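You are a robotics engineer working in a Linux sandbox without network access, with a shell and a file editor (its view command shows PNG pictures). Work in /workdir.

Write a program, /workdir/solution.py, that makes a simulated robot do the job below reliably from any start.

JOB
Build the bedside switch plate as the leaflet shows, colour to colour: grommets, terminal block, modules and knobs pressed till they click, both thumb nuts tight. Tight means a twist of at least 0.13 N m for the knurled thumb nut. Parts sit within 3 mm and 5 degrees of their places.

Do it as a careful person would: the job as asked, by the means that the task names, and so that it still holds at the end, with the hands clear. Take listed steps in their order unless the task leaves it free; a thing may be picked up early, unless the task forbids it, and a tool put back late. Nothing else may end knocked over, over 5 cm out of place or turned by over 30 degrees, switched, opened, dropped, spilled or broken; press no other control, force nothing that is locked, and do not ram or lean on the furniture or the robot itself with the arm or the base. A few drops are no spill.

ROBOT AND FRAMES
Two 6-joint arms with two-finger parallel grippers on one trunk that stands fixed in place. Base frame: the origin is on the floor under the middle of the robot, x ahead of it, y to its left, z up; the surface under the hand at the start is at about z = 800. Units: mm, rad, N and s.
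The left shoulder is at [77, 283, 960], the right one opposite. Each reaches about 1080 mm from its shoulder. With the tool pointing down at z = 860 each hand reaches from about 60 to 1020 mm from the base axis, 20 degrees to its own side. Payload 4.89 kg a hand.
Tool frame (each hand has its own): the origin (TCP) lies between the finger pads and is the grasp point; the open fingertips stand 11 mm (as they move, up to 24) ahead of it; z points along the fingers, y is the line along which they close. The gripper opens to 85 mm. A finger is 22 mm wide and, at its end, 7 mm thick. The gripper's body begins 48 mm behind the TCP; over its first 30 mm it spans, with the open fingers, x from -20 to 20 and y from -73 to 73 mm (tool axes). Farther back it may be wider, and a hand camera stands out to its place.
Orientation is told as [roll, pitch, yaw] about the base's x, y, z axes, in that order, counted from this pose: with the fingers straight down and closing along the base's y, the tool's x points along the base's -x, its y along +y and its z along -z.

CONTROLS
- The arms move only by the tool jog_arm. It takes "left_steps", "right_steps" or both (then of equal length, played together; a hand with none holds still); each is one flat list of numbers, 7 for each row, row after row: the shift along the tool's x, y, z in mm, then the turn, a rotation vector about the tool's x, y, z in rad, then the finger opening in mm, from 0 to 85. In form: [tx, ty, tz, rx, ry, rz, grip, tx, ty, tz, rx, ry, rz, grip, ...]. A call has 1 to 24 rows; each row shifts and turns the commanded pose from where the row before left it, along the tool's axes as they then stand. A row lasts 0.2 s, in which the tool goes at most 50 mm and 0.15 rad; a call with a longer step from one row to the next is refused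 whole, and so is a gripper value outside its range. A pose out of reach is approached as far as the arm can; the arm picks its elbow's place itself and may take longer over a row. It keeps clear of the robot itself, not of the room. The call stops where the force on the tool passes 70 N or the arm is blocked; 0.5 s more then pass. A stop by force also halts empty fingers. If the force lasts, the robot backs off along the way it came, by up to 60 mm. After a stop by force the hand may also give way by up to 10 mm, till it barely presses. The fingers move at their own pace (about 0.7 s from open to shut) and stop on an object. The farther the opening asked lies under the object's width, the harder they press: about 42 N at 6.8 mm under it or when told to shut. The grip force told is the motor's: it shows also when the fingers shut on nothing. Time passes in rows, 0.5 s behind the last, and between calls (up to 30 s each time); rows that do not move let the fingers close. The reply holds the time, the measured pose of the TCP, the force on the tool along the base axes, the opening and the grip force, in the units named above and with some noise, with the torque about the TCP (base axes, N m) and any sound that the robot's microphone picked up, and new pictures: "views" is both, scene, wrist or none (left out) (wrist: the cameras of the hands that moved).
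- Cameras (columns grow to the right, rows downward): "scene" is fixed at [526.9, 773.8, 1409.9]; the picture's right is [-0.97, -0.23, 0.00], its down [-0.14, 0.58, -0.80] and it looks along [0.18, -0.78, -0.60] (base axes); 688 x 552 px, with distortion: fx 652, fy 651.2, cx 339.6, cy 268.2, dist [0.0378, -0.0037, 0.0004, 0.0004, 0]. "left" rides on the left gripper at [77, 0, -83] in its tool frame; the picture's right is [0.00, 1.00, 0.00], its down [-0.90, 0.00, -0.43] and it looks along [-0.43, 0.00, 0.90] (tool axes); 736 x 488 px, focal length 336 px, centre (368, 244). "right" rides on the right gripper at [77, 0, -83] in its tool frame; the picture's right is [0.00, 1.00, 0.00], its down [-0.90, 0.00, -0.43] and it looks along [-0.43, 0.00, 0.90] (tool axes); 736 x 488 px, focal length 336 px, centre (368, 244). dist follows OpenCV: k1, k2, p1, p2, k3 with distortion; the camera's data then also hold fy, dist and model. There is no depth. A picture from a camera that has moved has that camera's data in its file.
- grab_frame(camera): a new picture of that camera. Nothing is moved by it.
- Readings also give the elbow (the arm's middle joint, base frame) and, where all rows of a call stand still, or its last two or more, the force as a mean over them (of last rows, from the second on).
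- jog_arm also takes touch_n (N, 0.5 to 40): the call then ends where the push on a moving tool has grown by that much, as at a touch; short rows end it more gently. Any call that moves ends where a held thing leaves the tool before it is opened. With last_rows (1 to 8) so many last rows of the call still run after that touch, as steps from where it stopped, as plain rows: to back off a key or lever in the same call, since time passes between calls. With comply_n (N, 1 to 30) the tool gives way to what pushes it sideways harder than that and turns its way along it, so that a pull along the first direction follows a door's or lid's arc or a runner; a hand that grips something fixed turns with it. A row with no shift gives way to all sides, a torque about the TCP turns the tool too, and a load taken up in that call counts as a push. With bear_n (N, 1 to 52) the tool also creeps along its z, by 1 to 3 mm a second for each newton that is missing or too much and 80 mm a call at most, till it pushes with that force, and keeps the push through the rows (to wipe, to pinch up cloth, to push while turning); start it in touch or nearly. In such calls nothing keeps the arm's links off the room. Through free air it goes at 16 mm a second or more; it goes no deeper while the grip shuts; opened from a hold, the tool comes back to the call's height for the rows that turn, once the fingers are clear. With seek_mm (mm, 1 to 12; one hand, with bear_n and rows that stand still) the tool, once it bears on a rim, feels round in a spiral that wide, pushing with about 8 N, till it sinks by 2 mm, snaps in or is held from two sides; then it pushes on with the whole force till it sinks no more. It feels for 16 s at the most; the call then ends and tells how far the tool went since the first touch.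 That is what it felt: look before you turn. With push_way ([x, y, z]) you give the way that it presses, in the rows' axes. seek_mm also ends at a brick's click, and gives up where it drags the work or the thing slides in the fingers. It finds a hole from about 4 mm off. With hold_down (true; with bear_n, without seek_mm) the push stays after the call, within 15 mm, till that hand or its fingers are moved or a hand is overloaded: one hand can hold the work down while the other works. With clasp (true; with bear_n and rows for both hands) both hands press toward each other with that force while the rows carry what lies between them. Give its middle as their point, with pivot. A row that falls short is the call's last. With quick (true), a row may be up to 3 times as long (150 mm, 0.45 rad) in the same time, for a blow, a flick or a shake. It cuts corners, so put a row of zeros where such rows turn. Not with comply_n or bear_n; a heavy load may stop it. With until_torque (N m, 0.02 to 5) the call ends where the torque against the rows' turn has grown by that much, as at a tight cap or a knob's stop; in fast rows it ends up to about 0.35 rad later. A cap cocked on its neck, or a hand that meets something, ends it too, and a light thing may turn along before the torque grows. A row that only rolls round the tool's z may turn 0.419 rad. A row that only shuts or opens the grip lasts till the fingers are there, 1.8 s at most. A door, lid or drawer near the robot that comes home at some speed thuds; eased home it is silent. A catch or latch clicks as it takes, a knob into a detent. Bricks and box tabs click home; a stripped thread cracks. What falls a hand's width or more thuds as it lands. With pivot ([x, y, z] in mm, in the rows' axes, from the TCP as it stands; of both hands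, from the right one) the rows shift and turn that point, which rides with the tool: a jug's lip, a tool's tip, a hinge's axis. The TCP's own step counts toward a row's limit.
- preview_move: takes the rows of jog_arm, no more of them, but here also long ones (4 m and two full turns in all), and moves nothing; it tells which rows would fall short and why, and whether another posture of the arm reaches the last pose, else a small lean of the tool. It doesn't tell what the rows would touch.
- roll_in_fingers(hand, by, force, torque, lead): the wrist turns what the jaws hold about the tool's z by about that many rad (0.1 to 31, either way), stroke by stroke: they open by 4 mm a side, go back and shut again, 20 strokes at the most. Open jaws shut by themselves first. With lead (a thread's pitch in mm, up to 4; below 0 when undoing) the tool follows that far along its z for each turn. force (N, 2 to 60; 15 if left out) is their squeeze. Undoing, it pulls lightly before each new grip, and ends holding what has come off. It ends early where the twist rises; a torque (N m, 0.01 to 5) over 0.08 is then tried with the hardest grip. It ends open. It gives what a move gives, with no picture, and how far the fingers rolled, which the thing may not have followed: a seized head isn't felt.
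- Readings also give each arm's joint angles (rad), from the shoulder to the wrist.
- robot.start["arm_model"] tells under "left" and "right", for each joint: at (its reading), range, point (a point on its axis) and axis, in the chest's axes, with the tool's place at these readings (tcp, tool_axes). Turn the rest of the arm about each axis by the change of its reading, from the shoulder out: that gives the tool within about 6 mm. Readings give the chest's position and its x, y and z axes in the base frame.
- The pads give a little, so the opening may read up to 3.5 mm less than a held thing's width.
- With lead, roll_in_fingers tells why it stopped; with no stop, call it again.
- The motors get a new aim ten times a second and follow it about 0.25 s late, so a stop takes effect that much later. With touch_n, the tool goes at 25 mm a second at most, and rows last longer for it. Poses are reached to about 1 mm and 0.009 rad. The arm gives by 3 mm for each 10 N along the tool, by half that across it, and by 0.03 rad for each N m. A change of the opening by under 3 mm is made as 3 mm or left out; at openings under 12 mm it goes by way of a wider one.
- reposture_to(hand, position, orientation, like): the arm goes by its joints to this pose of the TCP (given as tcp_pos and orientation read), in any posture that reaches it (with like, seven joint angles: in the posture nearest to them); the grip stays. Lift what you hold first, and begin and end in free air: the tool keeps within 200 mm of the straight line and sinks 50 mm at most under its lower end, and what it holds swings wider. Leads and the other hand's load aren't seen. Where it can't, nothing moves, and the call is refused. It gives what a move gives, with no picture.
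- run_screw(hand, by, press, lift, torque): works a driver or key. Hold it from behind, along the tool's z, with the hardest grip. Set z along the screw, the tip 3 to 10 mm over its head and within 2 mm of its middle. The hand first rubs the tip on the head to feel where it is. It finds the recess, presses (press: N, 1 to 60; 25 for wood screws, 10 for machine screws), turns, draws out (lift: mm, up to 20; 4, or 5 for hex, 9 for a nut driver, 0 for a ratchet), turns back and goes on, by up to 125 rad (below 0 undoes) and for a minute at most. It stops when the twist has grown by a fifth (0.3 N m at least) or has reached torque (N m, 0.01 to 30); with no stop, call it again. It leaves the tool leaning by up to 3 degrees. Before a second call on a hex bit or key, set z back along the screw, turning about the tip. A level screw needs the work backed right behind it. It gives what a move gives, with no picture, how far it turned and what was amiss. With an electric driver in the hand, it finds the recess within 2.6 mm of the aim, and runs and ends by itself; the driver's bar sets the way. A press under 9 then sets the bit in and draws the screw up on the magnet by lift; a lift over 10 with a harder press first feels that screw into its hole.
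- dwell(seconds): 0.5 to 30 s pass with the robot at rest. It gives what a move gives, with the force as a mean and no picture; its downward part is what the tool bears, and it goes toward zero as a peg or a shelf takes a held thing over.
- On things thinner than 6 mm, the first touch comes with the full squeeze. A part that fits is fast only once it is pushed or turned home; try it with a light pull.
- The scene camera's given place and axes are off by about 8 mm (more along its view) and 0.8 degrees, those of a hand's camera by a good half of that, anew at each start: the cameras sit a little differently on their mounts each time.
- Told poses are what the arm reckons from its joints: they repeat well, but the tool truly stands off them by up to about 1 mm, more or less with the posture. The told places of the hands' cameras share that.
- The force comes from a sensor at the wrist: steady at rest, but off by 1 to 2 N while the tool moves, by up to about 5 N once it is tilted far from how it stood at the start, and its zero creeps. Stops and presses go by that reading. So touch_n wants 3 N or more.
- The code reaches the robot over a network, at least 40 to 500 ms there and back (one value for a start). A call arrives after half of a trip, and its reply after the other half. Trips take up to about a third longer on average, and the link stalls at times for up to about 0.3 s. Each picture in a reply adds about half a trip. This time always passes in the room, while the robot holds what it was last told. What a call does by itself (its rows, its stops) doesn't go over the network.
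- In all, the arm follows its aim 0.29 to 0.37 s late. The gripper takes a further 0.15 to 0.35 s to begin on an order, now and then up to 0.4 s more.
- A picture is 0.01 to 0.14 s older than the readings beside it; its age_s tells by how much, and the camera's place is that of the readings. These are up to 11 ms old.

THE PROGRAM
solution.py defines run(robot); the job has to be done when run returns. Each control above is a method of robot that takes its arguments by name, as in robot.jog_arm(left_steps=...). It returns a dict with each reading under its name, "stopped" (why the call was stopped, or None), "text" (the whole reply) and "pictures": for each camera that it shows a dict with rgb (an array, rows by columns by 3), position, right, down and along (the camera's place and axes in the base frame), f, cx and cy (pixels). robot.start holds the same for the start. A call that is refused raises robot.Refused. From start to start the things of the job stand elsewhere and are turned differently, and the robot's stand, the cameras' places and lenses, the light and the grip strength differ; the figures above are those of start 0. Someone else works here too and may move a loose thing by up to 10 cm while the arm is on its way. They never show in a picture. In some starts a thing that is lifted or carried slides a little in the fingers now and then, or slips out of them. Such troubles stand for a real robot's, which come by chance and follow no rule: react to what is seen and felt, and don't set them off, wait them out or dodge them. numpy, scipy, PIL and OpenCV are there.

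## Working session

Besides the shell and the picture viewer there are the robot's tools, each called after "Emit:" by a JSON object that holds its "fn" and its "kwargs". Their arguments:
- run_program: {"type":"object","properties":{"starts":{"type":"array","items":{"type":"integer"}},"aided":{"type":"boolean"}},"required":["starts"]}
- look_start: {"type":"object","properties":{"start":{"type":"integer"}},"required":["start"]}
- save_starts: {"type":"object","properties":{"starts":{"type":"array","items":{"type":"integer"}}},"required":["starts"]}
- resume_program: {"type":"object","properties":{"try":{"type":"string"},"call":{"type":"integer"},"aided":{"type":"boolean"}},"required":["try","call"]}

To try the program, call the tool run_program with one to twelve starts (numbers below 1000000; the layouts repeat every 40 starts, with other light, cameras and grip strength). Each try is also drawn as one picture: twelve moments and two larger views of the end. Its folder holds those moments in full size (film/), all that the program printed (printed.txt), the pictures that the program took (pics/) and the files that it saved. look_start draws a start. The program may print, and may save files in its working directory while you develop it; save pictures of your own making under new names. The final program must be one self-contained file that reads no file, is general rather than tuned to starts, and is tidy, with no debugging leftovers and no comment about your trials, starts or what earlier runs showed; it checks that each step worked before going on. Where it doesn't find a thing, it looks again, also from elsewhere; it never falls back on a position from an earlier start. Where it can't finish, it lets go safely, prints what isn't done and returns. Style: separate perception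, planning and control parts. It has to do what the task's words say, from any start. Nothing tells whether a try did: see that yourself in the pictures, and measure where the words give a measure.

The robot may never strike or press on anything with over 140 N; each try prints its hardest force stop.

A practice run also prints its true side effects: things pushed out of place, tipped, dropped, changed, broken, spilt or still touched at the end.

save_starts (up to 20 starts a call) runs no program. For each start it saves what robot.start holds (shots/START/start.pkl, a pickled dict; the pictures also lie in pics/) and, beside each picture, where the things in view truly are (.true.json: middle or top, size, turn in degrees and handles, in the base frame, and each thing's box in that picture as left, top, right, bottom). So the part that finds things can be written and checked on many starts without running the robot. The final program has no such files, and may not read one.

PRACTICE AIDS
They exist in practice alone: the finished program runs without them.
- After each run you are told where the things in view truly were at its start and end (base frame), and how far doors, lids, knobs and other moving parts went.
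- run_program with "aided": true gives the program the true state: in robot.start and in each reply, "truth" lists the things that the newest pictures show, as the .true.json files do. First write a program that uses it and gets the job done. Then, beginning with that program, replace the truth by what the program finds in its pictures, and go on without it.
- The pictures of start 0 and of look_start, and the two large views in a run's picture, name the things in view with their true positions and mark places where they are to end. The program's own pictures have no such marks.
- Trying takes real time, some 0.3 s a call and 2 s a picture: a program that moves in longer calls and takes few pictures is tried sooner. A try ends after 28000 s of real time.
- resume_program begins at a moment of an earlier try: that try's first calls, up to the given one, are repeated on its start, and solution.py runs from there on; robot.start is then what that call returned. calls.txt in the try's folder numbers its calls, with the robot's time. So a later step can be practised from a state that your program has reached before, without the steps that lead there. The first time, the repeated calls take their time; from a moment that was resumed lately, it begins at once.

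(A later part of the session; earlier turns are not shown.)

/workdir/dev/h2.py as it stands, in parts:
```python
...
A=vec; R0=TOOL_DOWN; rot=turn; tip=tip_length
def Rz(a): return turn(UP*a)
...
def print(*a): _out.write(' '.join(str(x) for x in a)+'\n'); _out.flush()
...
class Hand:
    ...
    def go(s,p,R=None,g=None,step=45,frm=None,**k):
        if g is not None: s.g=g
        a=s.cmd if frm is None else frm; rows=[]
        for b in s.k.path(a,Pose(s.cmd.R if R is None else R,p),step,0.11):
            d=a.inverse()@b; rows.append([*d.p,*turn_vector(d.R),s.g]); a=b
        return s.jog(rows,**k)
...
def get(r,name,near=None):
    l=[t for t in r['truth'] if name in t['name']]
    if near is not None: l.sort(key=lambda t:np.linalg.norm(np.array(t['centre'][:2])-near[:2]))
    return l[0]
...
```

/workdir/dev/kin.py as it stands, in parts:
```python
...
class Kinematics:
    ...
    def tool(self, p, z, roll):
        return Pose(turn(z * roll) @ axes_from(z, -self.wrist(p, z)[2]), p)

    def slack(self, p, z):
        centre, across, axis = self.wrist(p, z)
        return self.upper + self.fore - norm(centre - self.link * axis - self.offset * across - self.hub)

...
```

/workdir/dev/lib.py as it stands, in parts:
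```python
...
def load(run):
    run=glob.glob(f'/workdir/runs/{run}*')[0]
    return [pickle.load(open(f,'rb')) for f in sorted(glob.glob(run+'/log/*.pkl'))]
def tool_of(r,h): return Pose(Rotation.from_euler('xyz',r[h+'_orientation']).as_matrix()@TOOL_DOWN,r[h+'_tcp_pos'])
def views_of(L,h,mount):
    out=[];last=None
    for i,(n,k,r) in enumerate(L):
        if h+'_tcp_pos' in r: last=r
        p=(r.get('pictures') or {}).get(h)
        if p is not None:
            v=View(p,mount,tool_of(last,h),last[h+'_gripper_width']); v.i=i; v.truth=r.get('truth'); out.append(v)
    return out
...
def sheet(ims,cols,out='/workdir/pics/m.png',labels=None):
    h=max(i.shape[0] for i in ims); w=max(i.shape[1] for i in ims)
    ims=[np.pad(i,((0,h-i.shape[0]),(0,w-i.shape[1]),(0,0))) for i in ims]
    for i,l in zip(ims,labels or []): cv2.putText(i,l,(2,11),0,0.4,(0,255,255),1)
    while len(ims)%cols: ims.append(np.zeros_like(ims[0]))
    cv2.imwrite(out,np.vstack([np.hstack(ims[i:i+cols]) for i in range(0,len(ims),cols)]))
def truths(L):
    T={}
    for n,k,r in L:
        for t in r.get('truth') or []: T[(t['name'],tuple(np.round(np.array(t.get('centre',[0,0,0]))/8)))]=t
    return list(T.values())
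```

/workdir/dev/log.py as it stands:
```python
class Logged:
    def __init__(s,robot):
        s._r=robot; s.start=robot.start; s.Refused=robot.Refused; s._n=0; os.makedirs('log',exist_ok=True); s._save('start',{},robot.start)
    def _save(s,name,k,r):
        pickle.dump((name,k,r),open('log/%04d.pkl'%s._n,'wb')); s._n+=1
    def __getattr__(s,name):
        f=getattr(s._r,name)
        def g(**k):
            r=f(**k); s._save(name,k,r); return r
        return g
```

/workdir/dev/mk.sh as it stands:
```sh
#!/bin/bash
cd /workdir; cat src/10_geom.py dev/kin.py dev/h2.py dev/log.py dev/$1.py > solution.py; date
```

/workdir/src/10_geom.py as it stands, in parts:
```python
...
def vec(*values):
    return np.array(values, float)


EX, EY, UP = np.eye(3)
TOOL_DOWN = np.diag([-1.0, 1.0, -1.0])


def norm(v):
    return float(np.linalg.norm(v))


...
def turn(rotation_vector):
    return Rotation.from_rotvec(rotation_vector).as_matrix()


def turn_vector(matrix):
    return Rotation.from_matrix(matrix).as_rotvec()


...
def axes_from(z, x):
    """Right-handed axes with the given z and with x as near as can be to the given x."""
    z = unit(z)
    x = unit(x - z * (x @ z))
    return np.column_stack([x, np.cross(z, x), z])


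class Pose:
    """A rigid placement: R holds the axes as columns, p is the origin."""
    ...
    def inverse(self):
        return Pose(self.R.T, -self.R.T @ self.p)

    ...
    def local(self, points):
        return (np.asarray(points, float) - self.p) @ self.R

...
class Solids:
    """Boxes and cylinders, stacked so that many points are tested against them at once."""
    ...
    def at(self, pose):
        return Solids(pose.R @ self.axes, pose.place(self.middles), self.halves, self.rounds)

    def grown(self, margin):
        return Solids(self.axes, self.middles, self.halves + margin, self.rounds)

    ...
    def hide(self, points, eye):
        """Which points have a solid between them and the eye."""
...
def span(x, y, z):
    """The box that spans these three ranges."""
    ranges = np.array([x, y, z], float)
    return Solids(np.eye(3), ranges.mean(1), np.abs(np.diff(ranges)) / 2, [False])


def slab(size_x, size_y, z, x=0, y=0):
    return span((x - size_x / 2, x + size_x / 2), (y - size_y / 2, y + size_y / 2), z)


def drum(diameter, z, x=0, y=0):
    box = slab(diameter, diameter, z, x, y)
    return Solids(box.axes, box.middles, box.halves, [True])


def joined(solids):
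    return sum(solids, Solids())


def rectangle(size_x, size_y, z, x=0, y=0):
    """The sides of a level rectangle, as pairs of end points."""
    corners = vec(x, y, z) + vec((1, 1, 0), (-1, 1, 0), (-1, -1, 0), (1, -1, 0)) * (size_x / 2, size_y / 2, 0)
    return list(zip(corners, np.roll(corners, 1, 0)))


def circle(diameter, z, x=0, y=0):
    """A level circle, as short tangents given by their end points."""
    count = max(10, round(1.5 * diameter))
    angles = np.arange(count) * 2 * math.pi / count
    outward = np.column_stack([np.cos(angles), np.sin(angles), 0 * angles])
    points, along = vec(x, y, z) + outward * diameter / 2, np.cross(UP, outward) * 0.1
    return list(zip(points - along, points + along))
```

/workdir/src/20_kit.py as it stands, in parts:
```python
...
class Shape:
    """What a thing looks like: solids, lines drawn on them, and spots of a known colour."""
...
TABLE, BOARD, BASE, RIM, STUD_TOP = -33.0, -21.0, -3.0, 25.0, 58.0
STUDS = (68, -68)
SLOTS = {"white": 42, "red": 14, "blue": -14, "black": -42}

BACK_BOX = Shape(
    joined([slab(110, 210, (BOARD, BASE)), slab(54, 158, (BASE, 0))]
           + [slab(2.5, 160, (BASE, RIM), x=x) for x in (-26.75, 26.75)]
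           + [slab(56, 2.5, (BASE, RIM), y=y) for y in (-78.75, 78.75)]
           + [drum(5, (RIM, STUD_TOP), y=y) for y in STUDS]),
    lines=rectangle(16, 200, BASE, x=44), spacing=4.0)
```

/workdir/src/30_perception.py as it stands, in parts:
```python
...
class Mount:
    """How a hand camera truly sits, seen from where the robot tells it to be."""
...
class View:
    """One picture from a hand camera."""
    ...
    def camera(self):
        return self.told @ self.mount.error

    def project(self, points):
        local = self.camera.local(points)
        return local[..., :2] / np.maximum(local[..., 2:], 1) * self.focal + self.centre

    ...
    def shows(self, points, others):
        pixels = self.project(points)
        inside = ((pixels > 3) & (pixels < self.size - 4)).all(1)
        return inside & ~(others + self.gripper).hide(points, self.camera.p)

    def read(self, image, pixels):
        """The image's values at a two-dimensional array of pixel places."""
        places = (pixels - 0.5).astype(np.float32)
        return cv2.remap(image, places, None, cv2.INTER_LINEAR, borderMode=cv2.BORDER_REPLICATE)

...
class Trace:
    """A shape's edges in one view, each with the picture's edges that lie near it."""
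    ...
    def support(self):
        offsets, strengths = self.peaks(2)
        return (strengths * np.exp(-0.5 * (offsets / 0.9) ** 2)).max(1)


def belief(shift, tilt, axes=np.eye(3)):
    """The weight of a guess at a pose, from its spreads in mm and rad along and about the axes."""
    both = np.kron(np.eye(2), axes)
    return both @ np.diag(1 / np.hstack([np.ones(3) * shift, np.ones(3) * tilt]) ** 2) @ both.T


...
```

View /workdir/pics/m.png

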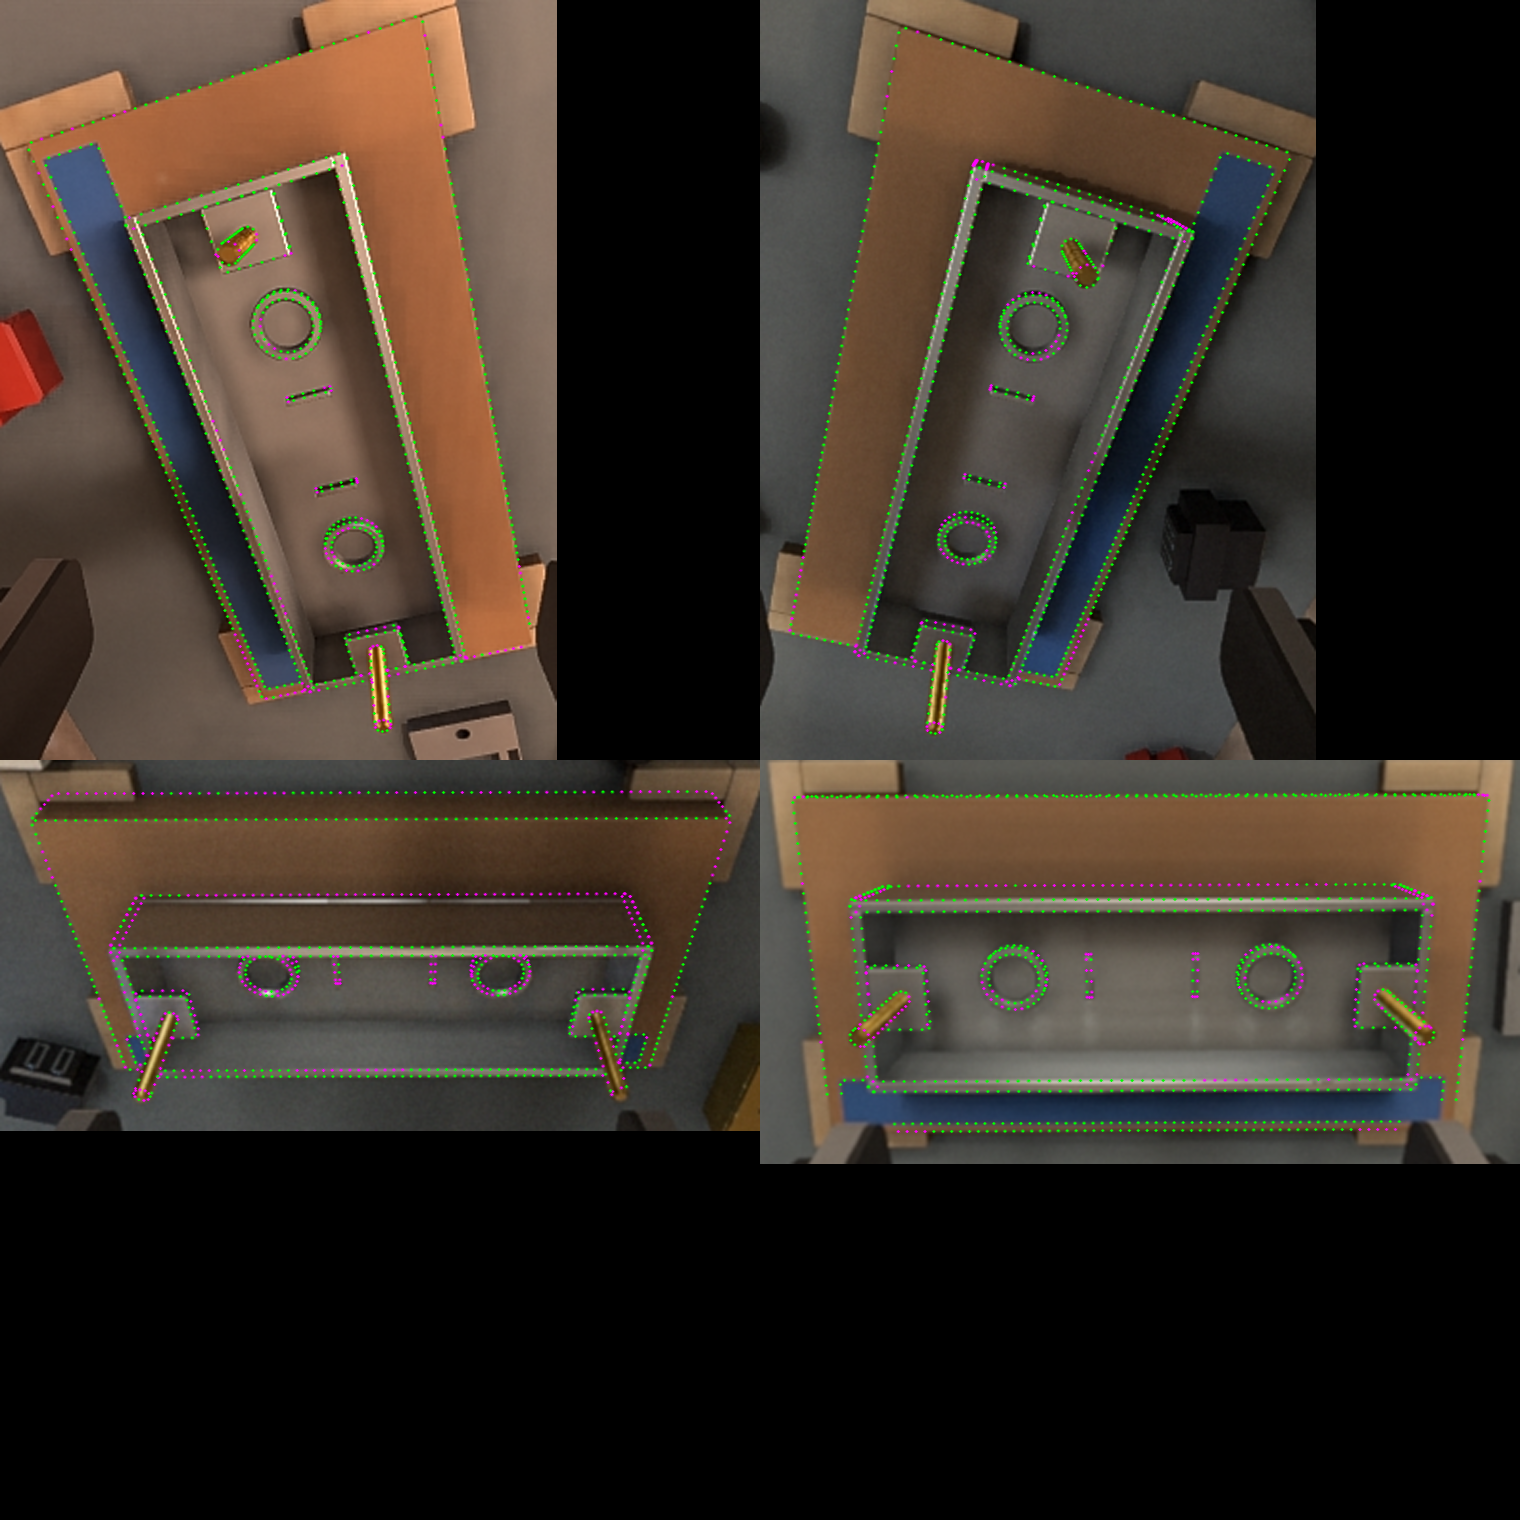

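```bash
cd /workdir && python3 - <<'E'
s=open('src/20_kit.py').read()
i=s.index('BACK_BOX = Shape(')
s=s[:i]+'''BACK_BOX = Shape(
    joined([slab(110, 210, (BOARD, BASE)), slab(51, 155, (BASE, 0))]
           + [span((25 * side, 28 * side), (-80, 80), (BASE, RIM)) for side in SIDES]
           + [span((-28, 28), (77 * side, 80 * side), (BASE, RIM)) for side in SIDES]
           + [span((-9, 9), (61 * side, 77 * side), (RIM - 3, RIM)) for side in SIDES]
           + [drum(20, (0, 3.5), y=40 * side) for side in SIDES]
           + [drum(4.7, (RIM, STUD_TOP), y=68 * side) for side in SIDES]),
    lines=rectangle(16, 200, BASE, x=44.1) + circle(16, 3.5, y=40) + circle(16, 3.5, y=-40), spacing=4.0)
'''
s=s.replace('STUDS = (68, -68)\n','')
open('src/20_kit.py','w').write(s)
s=open('src/10_geom.py').read()
s=s.replace("EX, EY, UP = np.eye(3)\n","EX, EY, UP = np.eye(3)\nSIDES = (1, -1)\n")
open('src/10_geom.py','w').write(s)
E
cat > dev/t1.py <<'E'
exec(open('/workdir/dev/lib.py').read())
for s in (6,11,17,29):
    L=load(f'015_start{s}'); T=truths(L)
    B=[t for t in T if 'back box' in t['name']][0]
    g=Pose(None,[*B['centre'][:2],833])
    for h in ('left','right'):
        m=Mount(); A=views_of(L,h,m); V=A[3:7] if h=='left' else A[1:5]
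        w=belief((10,10,1),(.003,.003,.02))
        p=g
        for se in (22,6,3): p=fit(BACK_BOX,g,w,V,Solids(),reaches=(3,3,2),search=se,mount=m,start=p)
        print(s,h,p.p-g.p,turn_vector(p.R)*1000,'mount',m.error.p,turn_vector(m.error.R)*1000,np.array([Trace(v,BACK_BOX,p,Solids()).support().mean() for v in V]))
        if s in (11,29):
          for v in A[1:]:
            q=fit(BACK_BOX,p,belief(5,.03),[v],Solids(),reaches=(3,3,2,2),search=4)
            print('     ',q.p-g.p,turn_vector(q.R)*1000,'%.2f'%Trace(v,BACK_BOX,q,Solids()).support().mean(), 'cam-in-tool',v.tool.local(v.told.p),turn_vector((v.tool.inverse()@v.told).R)*1000)
E
python3 dev/t1.py
```

```text
6 left [ 0.08 -1.14  0.03] [-1.64 -0.16  5.93] mount [ 2.72  3.52 -3.15] [-4.99 -0.8  -7.96] [0.71 0.75 0.76 0.62]
6 right [ 1.08  0.05 -0.25] [-1.05 -0.6   0.42] mount [1.38 0.1  6.52] [21.98 -0.42 -5.44] [0.6  0.71 0.64 0.55]
11 left [-0.27 -0.15  0.02] [ 1.11 -0.86  9.  ] mount [ 0.03 -8.71  0.21] [ 6.99  7.11 -9.34] [0.7  0.7  0.71 0.6 ]
      [ 1.43  0.57 -1.61] [ 0.32 -2.23  8.11] 0.60 cam-in-tool [ 77.8    0.   -83.64] [-352.58 -349.42 1543.72]
      [ 0.3   1.09 -0.93] [ 3.04 -3.14  7.71] 0.58 cam-in-tool [ 77.1   -0.07 -83.57] [-348.88 -350.57 1543.13]
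      [-0.28 -0.41  0.1 ] [5.89 1.55 8.87] 0.72 cam-in-tool [ 77.5   -0.28 -83.22] [-350.64 -351.33 1542.98]
      [-0.32 -0.07 -0.02] [0.97 1.65 9.79] 0.70 cam-in-tool [ 76.98   0.63 -83.67] [-348.69 -350.24 1544.51]
      [-0.22 -0.07 -0.09] [ 2.41 -1.52  9.51] 0.71 cam-in-tool [ 76.73  -0.44 -83.37] [-349.78 -346.63 1543.18]
      [-0.19 -0.26  0.18] [ 0.51 -8.02  9.58] 0.63 cam-in-tool [ 77.33  -0.06 -83.62] [-351.11 -349.37 1544.94]
      [-0.48 -0.1  -0.27] [ 7.12 -0.23 10.57] 0.65 cam-in-tool [ 77.51  -0.08 -83.5 ] [-350.04 -350.13 1543.45]
      [ 1.35 -0.27 -0.51] [3.16 1.23 9.04] 0.66 cam-in-tool [ 77.05  -0.48 -83.78] [-352.16 -346.32 1543.11]
11 right [ 0.98 -1.58  0.13] [ 0.04  5.45 -9.31] mount [ 0.6   3.11 -9.76] [18.7   4.59 19.37] [0.55 0.51 0.53 0.49]
      [ 1.19 -0.78 -2.17] [ 8.73 18.37 -9.03] 0.69 cam-in-tool [ 76.34  -1.51 -82.02] [-352.05 -347.44 1544.12]
      [ 0.94  0.59 -1.76] [-13.53  11.29  -6.94] 0.69 cam-in-tool [ 77.26  -0.49 -82.66] [-350.76 -351.21 1541.93]
      [ 1.16 -1.93 -1.85] [21.16 -2.59 -7.17] 0.71 cam-in-tool [ 75.53   0.34 -82.43] [-349.28 -347.14 1544.25]
      [ 2.23 -0.86 -1.65] [12.44  7.8  -2.39] 0.62 cam-in-tool [ 76.13  -0.75 -82.36] [-349.67 -350.59 1545.16]
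      [ 0.65 -0.34 -2.69] [10.85 16.7  -7.15] 0.64 cam-in-tool [ 75.87  -0.78 -82.31] [-350.49 -347.84 1544.41]
      [ 2.15 -0.13 -1.44] [12.19 16.5  -7.04] 0.65 cam-in-tool [ 76.08  -0.8  -82.52] [-350.52 -349.7  1544.13]
      [3.17 0.4  0.15] [16.61 18.9  -5.77] 0.65 cam-in-tool [ 76.11  -0.52 -82.56] [-348.74 -349.35 1544.4 ]
17 left [ 0.24 -0.25 -0.06] [0.15 0.17 2.79] mount [ 5.23 -1.74 -3.94] [ 3.01  6.5  -3.75] [0.65 0.7  0.7  0.54]
17 right [ 0.6   0.25 -1.53] [ 1.51  2.26 -5.65] mount [ 4.86 -1.37  3.28] [ 5.98 -7.06  2.43] [0.68 0.72 0.69 0.53]
29 left [ 0.08  1.11 -0.68] [1.53 1.85 8.5 ] mount [-0.01 -1.44 -0.79] [ 0.32  1.16 -8.53] [0.7  0.69 0.71 0.6 ]
      [ 0.06  1.3  -1.59] [ 1.91 -9.12  8.76] 0.65 cam-in-tool [ 77.22   0.56 -83.82] [-350.44 -347.72 1543.2 ]
      [-0.48  1.39 -1.06] [ 3.93 -2.94  9.64] 0.66 cam-in-tool [ 76.53   0.2  -83.85] [-347.21 -348.39 1542.52]
      [-0.02  0.9  -0.48] [4.05 3.42 8.51] 0.71 cam-in-tool [ 76.84   0.12 -83.07] [-350.68 -347.55 1543.02]
      [ 0.12  1.23 -0.66] [3.35 2.23 8.83] 0.70 cam-in-tool [ 76.39   0.05 -83.45] [-350.56 -350.64 1542.69]
      [ 0.15  1.   -0.85] [-0.16  2.47  8.27] 0.71 cam-in-tool [ 77.25   0.25 -83.4 ] [-348.61 -346.84 1542.15]
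      [ 0.09  1.21 -0.67] [ 1.07 -3.67  8.89] 0.62 cam-in-tool [ 76.94   0.26 -83.49] [-350.92 -346.28 1541.44]
      [-0.41  0.94 -0.7 ] [4.61 1.02 8.88] 0.63 cam-in-tool [ 76.75   0.1  -83.26] [-349.6  -346.31 1542.8 ]
      [ 1.47  0.8  -0.98] [2.44 5.08 8.75] 0.63 cam-in-tool [ 76.89   0.31 -83.65] [-349.89 -346.69 1542.49]
29 right [-0.67  0.71 -0.15] [ 1.78 -0.25  3.75] mount [-1.8  -3.48 -5.26] [7.07 9.17 1.6 ] [0.68 0.65 0.66 0.57]
      [-0.74  0.69 -0.2 ] [5.09 1.17 3.83] 0.69 cam-in-tool [ 76.75   0.3  -82.47] [-348.68 -347.31 1540.53]
      [-0.67  0.87  0.05] [2.69 2.02 3.46] 0.66 cam-in-tool [ 76.55   0.86 -83.12] [-350.78 -349.61 1543.12]
      [-0.65  0.67  0.11] [0.73 2.23 4.27] 0.66 cam-in-tool [ 77.8   -0.37 -83.24] [-349.6  -346.95 1542.35]
      [-0.53  0.48 -0.24] [ 4.7  -9.3   7.03] 0.58 cam-in-tool [ 77.38   0.58 -83.41] [-348.99 -347.25 1543.2 ]
      [-0.83  0.98 -0.15] [ 7.05 -0.67  4.82] 0.62 cam-in-tool [ 76.92   1.   -82.81] [-348.28 -345.79 1544.79]
      [-1.4   1.71 -0.63] [ 8.04 -0.02  5.58] 0.61 cam-in-tool [ 77.43   0.56 -83.16] [-348.18 -348.62 1542.41]
      [-2.07  2.25  0.42] [11.1   2.25  5.  ] 0.61 cam-in-tool [ 77.63   1.06 -83.14] [-347.58 -348.56 1542.32]
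```

```bash
cd /workdir && cat > dev/t3.py <<'E'
exec(open('/workdir/dev/lib.py').read())
M=[];F=[]
for s in range(40):
    r=pickle.load(open(f'shots/{s}/start.pkl','rb'))
    for h in ('left','right'):
        p=r['pictures'][h]; t=tool_of(r,h); c=Pose(np.array([p['right'],p['down'],p['along']]).T,p['position']); m=t.inverse()@c
        M.append([*m.p,*m.R[:,2]*1000,*m.R[:,0]*1000]); F.append([p['f'],p['cx'],p['cy'],*p['rgb'].shape[:2]])
print(np.mean(M,0),np.std(M,0)); print(np.mean(F,0),np.std(F,0)); print({k:v for k,v in p.items() if k!='rgb'})
mm=np.mean(M,0); NOM=Pose(axes_from(mm[3:6],vec(0,1,0)),mm[:3])
L=load('014_start2')
for h in ('left','right'):
    for v in views_of(L,h,Mount()):
        t=v.told@NOM.inverse(); print(h,v.i,L[v.i][2].get('time'),v.tool.p-t.p,turn_vector(v.tool.R@t.R.T)*1000)
for s in (6,11,17,29):
    L=load(f'015_start{s}'); T=truths(L)
    B=[t for t in T if 'back box' in t['name']][0]
    g=Pose(None,[*B['centre'][:2],833])
    for h in ('left','right'):
        m=Mount(); A=views_of(L,h,m); V=A[3:7] if h=='left' else A[1:5]
        w=belief((10,10,1),(.003,.003,.02)); res=[]
        for dz in (-8,-4,0,4,8):
            p=g; m.error=Pose(None,(0,0,dz))
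            for se in (22,6): p=fit(BACK_BOX,g,w,V,Solids(),reaches=(4,4,3,2),search=se,mount=m,start=p)
            res.append((np.mean([Trace(v,BACK_BOX,p,Solids()).support().mean() for v in V]),p,m.error))
        sc,p,m.error=max(res,key=lambda r:r[0]); out=[]
        print(s,h,np.array([r[0] for r in res]),p.p-g.p,turn_vector(p.R)*1000,'mount',m.error.p,turn_vector(m.error.R)*1000)
        e=m.error
        for f in (330,333,336,339,342):
            for v in V: v.focal=f
            m.error=e@Pose(None,(0,0,-(f-336)/336*200)); q=fit(BACK_BOX,g,w,V,Solids(),reaches=(3,2,2,2,2),mount=m,start=p)
            out.append(np.mean([Trace(v,BACK_BOX,q,Solids()).support().mean() for v in V]))
        print('     f',np.array(out)*100)
E
python3 dev/t3.py
```

```text
[  76.83    0.1   -83.22 -430.27    0.03  902.7    -0.15 1000.     -0.1 ] [0.54 0.43 0.52 0.95 0.91 0.45 0.97 0.   0.94]
[336. 368. 244. 488. 736.] [0. 0. 0. 0. 0.]
{'position': array([ 476.6,  -86.8, 1147.2]), 'right': array([0., 1., 0.]), 'down': array([ 0.9 , -0.  ,  0.43]), 'along': array([ 0.43,  0.  , -0.9 ]), 'f': 336.0, 'cx': 368.0, 'cy': 244.0, 'age_s': 0.028}
left 0 70.9 [ 0.31 -0.59 -0.76] [ 1.02 -1.14  0.02]
right 15 93.9 [ 0.84 -0.07  0.18] [-0.54 -0.82 -0.52]
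right 18 99.7 [0.93 0.02 0.38] [1.31 0.47 0.  ]
right 20 130.4 [1.08 0.05 0.23] [ 0.13 -0.86 -0.78]
right 22 196.9 [ 1.06 -0.3   0.2 ] [ 1.6  -0.66 -0.03]
right 24 267.9 [ 1.01 -0.23  0.17] [ 0.94 -0.02  0.12]
right 26 270.3 [ 1.04 -0.11  0.5 ] [ 0.92 -0.49  0.37]
right 39 290.0 [ 0.83 -0.11  0.17] [ 1.29 -0.63 -0.61]
right 42 295.2 [ 0.89 -0.06  0.13] [-0.2  -0.14 -0.5 ]
right 44 326.7 [1.07 0.24 0.12] [ 0.03 -0.44  0.59]
right 46 393.0 [ 1.13 -0.11  0.06] [ 0.45 -0.73 -0.  ]
right 48 464.3 [ 1.   -0.21  0.4 ] [ 0.88 -0.63 -0.19]
right 50 466.8 [0.79 0.22 0.1 ] [ 1.18 -0.53 -0.13]
6 left [0.71 0.71 0.71 0.71 0.48] [ 0.08 -1.14  0.08] [-1.65 -0.12  5.81] mount [ 2.73  3.55 -3.19] [-4.95 -0.84 -7.85]
     f [69.14 70.41 70.98 70.7  69.95]
6 right [0.38 0.53 0.63 0.63 0.63] [ 1.08  0.05 -0.26] [-1.07 -0.61  0.36] mount [1.39 0.1  6.52] [21.98 -0.46 -5.41]
     f [61.71 62.46 62.59 62.4  61.69]
11 left [0.68 0.68 0.68 0.68 0.68] [-0.27 -0.15  0.03] [ 1.1  -0.83  9.04] mount [ 0.03 -8.71  0.2 ] [ 6.98  7.1  -9.4 ]
     f [66.84 67.37 67.76 67.34 66.69]
11 right [0.67 0.67 0.67 0.35 0.34] [ 0.72 -0.76  0.42] [ 1.38 -1.53  4.82] mount [  0.64  -0.91 -12.43] [1.17 4.34 5.62]
     f [66.3  67.2  67.23 66.85 66.35]
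17 left [0.65 0.65 0.65 0.65 0.36] [ 0.24 -0.25 -0.07] [0.15 0.14 2.61] mount [ 5.24 -1.74 -3.93] [ 2.99  6.43 -3.58]
     f [63.83 64.49 64.79 64.8  64.16]
17 right [0.65 0.65 0.65 0.65 0.65] [ 0.6   0.24 -1.53] [ 1.54  2.29 -5.81] mount [ 4.87 -1.37  3.28] [ 5.97 -7.16  2.61]
     f [64.94 65.45 65.44 64.87 63.61]
29 left [0.68 0.68 0.68 0.68 0.68] [ 0.08  1.11 -0.69] [1.56 1.87 8.61] mount [-0.02 -1.45 -0.78] [ 0.29  1.2  -8.63]
     f [65.96 67.01 67.55 67.71 67.57]
29 right [0.64 0.64 0.64 0.62 0.36] [-0.67  0.71 -0.15] [ 1.83 -0.25  3.89] mount [-1.82 -3.49 -5.26] [7.03 9.27 1.51]
     f [62.95 63.73 63.93 63.75 63.21]
```

```bash
cd /workdir && cat > dev/t4.py <<'E'
exec(open('/workdir/dev/lib.py').read())
import collections
D=collections.defaultdict(list)
for s in range(40):
    r=pickle.load(open(f'shots/{s}/start.pkl','rb'))
    allT=[t for c in ('scene','left','right') for t in json.load(open(f'shots/{s}/pics/000_{c}.true.json'))['things']]
    B=[t for t in allT if 'back box' in t['name']]
    if not B: continue
    B=vec(*B[0]['centre'][:2],0)
    for h in ('left','right'):
        v=View(r['pictures'][h],Mount(),tool_of(r,h),85)
        lg=np.log(cv2.GaussianBlur(v.rgb.astype(np.float32),(0,0),.7)+6)
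        F=np.dstack([lg.mean(2),lg[...,0]-lg[...,1],lg[...,2]-lg[...,1]])
        def samp(P):
            P=P[v.shows(P,BACK_BOX.solids.grown(10).at(Pose(None,B+(0,0,833))))]
            return v.read(F,v.project(P)[None])[0] if len(P)>20 else None
        g=lambda xs,ys,z:np.array([(x,y,z) for x in xs for y in ys],float)+B
        b=samp(g(range(-115,135,8),range(-345,345,8),812))
        if b is None: continue
        ref=np.median(b,0); D['REF'].append(ref[None]); D['board'].append(b-ref)
        for n,P in (('table',g(range(-260,-150,8),range(-400,400,8),800)),('tableR',g(range(-100,100,8),range(-480,-380,8),800))):
            t=samp(P)
            if t is not None: D[n].append(t-ref)
        for t in json.load(open(f'shots/{s}/pics/000_{h}.true.json'))['things']:
            if 'box' not in t or 'size' not in t or 'back box' in t['name'] or 'board' in t['name']: continue
            if not v.shows(vec(t['centre']),Solids())[0] or v.gripper.grown(8).hide(vec(t['centre']),v.camera.p)[0]: continue
            a=np.array(t['box'],float); c=(a[:2]+a[2:])/2; d=(a[2:]-a[:2])*.2
            px=F[int(c[1]-d[1]):int(c[1]+d[1])+1,int(c[0]-d[0]):int(c[0]+d[0])+1].reshape(-1,3)
            D[t['name']].append(px-ref)
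for n,l in D.items():
    a=np.vstack(l); med=np.array([np.median(x,0) for x in l])
    print('%-22s %3d'%(n[:22],len(l)),' | '.join(' '.join('%5.2f'%q for q in np.percentile(a[:,k],[3,25,50,75,97])) for k in range(3)))
E
python3 dev/t4.py
```

```text
REF                     40  4.29  4.44  4.53  4.60  4.81 | -0.07 -0.02 -0.00  0.02  0.09 | -0.12 -0.07 -0.04 -0.03 -0.00
board                   40 -0.91 -0.14  0.00  0.10  0.25 | -0.05 -0.01  0.00  0.02  0.37 | -0.88 -0.02  0.00  0.02  0.06
table                   40  0.35  0.47  0.52  0.57  0.64 |  0.13  0.14  0.15  0.16  0.17 | -0.14 -0.12 -0.11 -0.10 -0.09
grey grid frame         19 -0.69 -0.39 -0.25  0.06  0.25 | -0.03 -0.01  0.03  0.07  0.09 | -0.05 -0.03 -0.01  0.01  0.03
rubber cable grommet    53 -1.76 -1.11 -0.86 -0.76 -0.68 |  0.06  0.09  0.10  0.11  0.16 | -0.11 -0.06 -0.04 -0.03  0.02
earth terminal block    21 -0.69 -0.28 -0.17 -0.08  0.12 | -0.75 -0.56 -0.45 -0.27  0.08 | -0.84 -0.72 -0.68 -0.65 -0.52
knurled thumb nut       51 -0.72 -0.36 -0.21  0.14  0.80 |  0.07  0.22  0.29  0.34  0.38 | -1.10 -0.94 -0.83 -0.62 -0.28
tableR                  25 -0.09  0.12  0.25  0.35  0.48 |  0.12  0.15  0.16  0.17  0.20 | -0.15 -0.13 -0.11 -0.10 -0.06
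red dimmer knob         26 -0.88 -0.45 -0.27 -0.20 -0.12 |  0.89  1.10  1.16  1.20  1.24 | -0.31 -0.26 -0.23 -0.19 -0.08
blue dimmer knob        28 -0.91 -0.39 -0.19 -0.09  0.08 | -0.62 -0.50 -0.45 -0.38 -0.25 |  0.39  0.46  0.48  0.50  0.56
blue dimmer module       6 -0.69 -0.13 -0.05 -0.02  0.29 | -0.56 -0.50 -0.46 -0.34 -0.15 |  0.33  0.45  0.50  0.51  0.55
red dimmer module        6 -1.24 -0.85 -0.36 -0.29 -0.05 |  0.96  1.10  1.16  1.20  1.41 | -0.34 -0.23 -0.19 -0.15 -0.09
charger module           4 -1.68 -1.02 -0.90 -0.81 -0.49 |  0.03  0.06  0.09  0.15  0.18 | -0.15 -0.09 -0.00  0.08  0.10
brass faceplate          7 -1.31 -0.85 -0.30 -0.18  0.14 | -0.03  0.21  0.34  0.38  0.41 | -1.03 -0.93 -0.74 -0.33  0.02
rocker switch module     6 -0.10  0.52  0.68  0.74  0.80 |  0.07  0.09  0.09  0.10  0.11 | -0.10 -0.08 -0.07 -0.06 -0.04
```

```bash
cd /workdir && cat > dev/t5.py <<'E'
exec(open('/workdir/dev/lib.py').read())
# nearest views of each kind over all logged runs
import collections
best=collections.defaultdict(list)
for run in sorted(glob.glob('runs/*/log')):
    run=run.split('/')[1]; L=load(run)
    for h in ('left','right'):
        last=None
        for i,(n,k,r) in enumerate(L):
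            p=(r.get('pictures') or {}).get(h)
            if p is None: continue
            cam=Pose(np.array([p['right'],p['down'],p['along']]).T,p['position'])
            for t in r.get('truth') or []:
                if 'size' not in t or 'box' in t['name'] or 'board' in t['name']: continue
                q=cam.local(t['centre']); u=q[:2]/q[2]*336+(368,244)
                if not(40<u[0]<700 and 30<u[1]<420): continue
                rad=int(max(t['size'])*.8*336/q[2])+16
                im=p['rgb'][max(0,int(u[1])-rad):int(u[1])+rad,max(0,int(u[0])-rad):int(u[0])+rad,::-1].copy()
                best[t['name']].append((norm(q),run,i,im))
ims=[];lab=[]
for n,l in best.items():
    if any(w in n for w in ('gun','drill','laser','caulk','leaf','press')): continue
    l.sort(key=lambda x:x[0]); print(n,len(l),[(int(x[0]),x[1],x[2]) for x in l[:3]])
    if 'frame' in n or 'plate' in n: continue
    for x in (l[0],l[len(l)//8],l[len(l)//4]):
        im=cv2.resize(x[3],(230,230),interpolation=cv2.INTER_CUBIC); im=(255*(im/255.)**.7).astype(np.uint8); ims.append(im); lab.append('%s %d %dmm'%(x[1],x[2],x[0]))
sheet(ims,6,labels=lab)
E
python3 dev/t5.py
```

```text
grey grid frame 86 [(127, '008_start0', 22), (127, '008_start0', 20), (127, '008_start0', 29)]
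brass faceplate 72 [(126, '013_start2', 37), (133, '014_start2', 22), (146, '014_start2', 48)]
rubber cable grommet 173 [(105, '006_start0', 70), (114, '006_start0', 64), (119, '007_start0', 21)]
earth terminal block 58 [(131, '006_start0', 89), (132, '006_start0', 82), (137, '007_start0', 21)]
red dimmer module 107 [(125, '011_start0', 50), (149, '012_start0', 45), (161, '011_start0', 56)]
blue dimmer module 71 [(169, '012_start0', 30), (197, '006_start0', 70), (203, '006_start0', 64)]
charger module 86 [(199, '014_start2', 24), (220, '014_start2', 20), (221, '014_start2', 18)]
knurled thumb nut 100 [(127, '014_start2', 22), (127, '014_start2', 18), (127, '014_start2', 20)]
red dimmer knob 43 [(187, '011_start0', 31), (187, '010_start0', 2), (188, '012_start0', 30)]
rocker switch module 50 [(133, '010_start0', 18), (162, '011_start0', 50), (165, '009_start0', 29)]
blue dimmer knob 30 [(228, '014_start2', 20), (228, '014_start2', 18), (238, '014_start2', 15)]
```

View /workdir/pics/m.png

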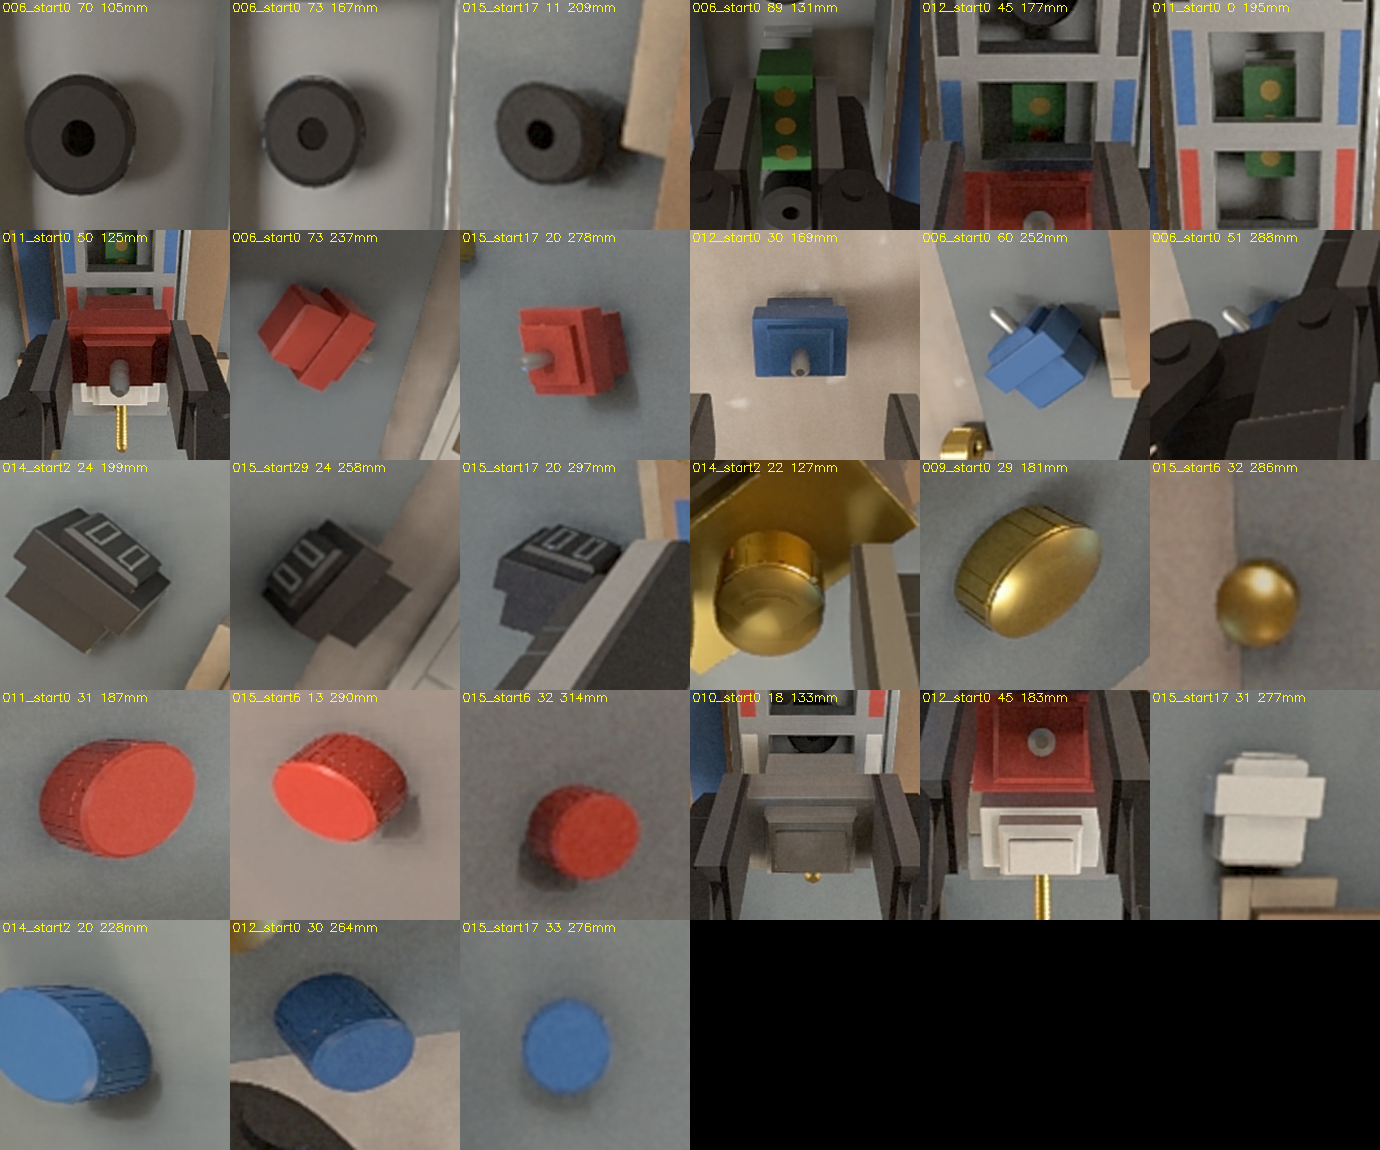

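```bash
cd /workdir && mkdir -p dev/old && cp src/10_geom.py dev/old/ && cat > dev/e8.py <<'E'
def cam_pose(H,target,dist,az,el):
    R=Rz(az)@turn(EY*(0.444-el))@R0
    al=R@A(-.43,0,.903); c=A(*target)-al*dist
    return c-R@A(77,0,-83),R
def shot(H,target,dist,az,el):
    p,R=cam_pose(H,target,dist,az,el)
    if H.k.slack(p,R[:,2])<5: return None
    H.go(p,R); return H.r.grab_frame(camera=H.n)
def run(robot):
    robot=Logged(robot)
    L=Hand(robot,'left'); H=Hand(robot,'right')
    T={(t['name'],int(t['centre'][0]/10) if 'centre' in t else 0):t for t in robot.start['truth']}
    for y in (250,50):
        r=shot(L,(750,y,812),400,0,0.3)
        T.update({(t['name'],int(t['centre'][0]/10) if 'centre' in t else 0):t for t in r['truth']})
    B=A(*[t for t in T.values() if 'back box' in t['name']][0]['centre']); B[2]=840
    for h,sg in ((L,1),(H,-1)):
        for az,el,d in ((0,0.25,220),(1.3,.44,200),(-1.3,.44,200),(0,.7,230)):
            shot(h,B,d,az,el)
        if sg<0:
            r=shot(h,B+A(0,-220,-28),330,0,0.3)
            T.update({(t['name'],int(t['centre'][0]/10) if 'centre' in t else 0):t for t in r['truth']})
        for t in list(T.values()):
            if not any(w in t['name'] for w in ('module','knob','nut','grommet','block','frame','faceplate')): continue
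            c=A(*t['centre'])
            if (c[1]-B[1])*sg<150 or c[0]>B[0]+90: continue
            print(h.n,t['name'],c,t['yaw'],t['tilt'],robot._n)
            h.go([h.p[0],h.p[1],980],R0)
            shot(h,c,190,0,.3)
            for az in (0,-sg*1.2): shot(h,c,185,az,.95)
        h.go([h.p[0],h.p[1],1000],R0); h.go([550,450*sg,1100],R0)
E
dev/mk.sh e8
```

```text
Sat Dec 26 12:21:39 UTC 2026
```

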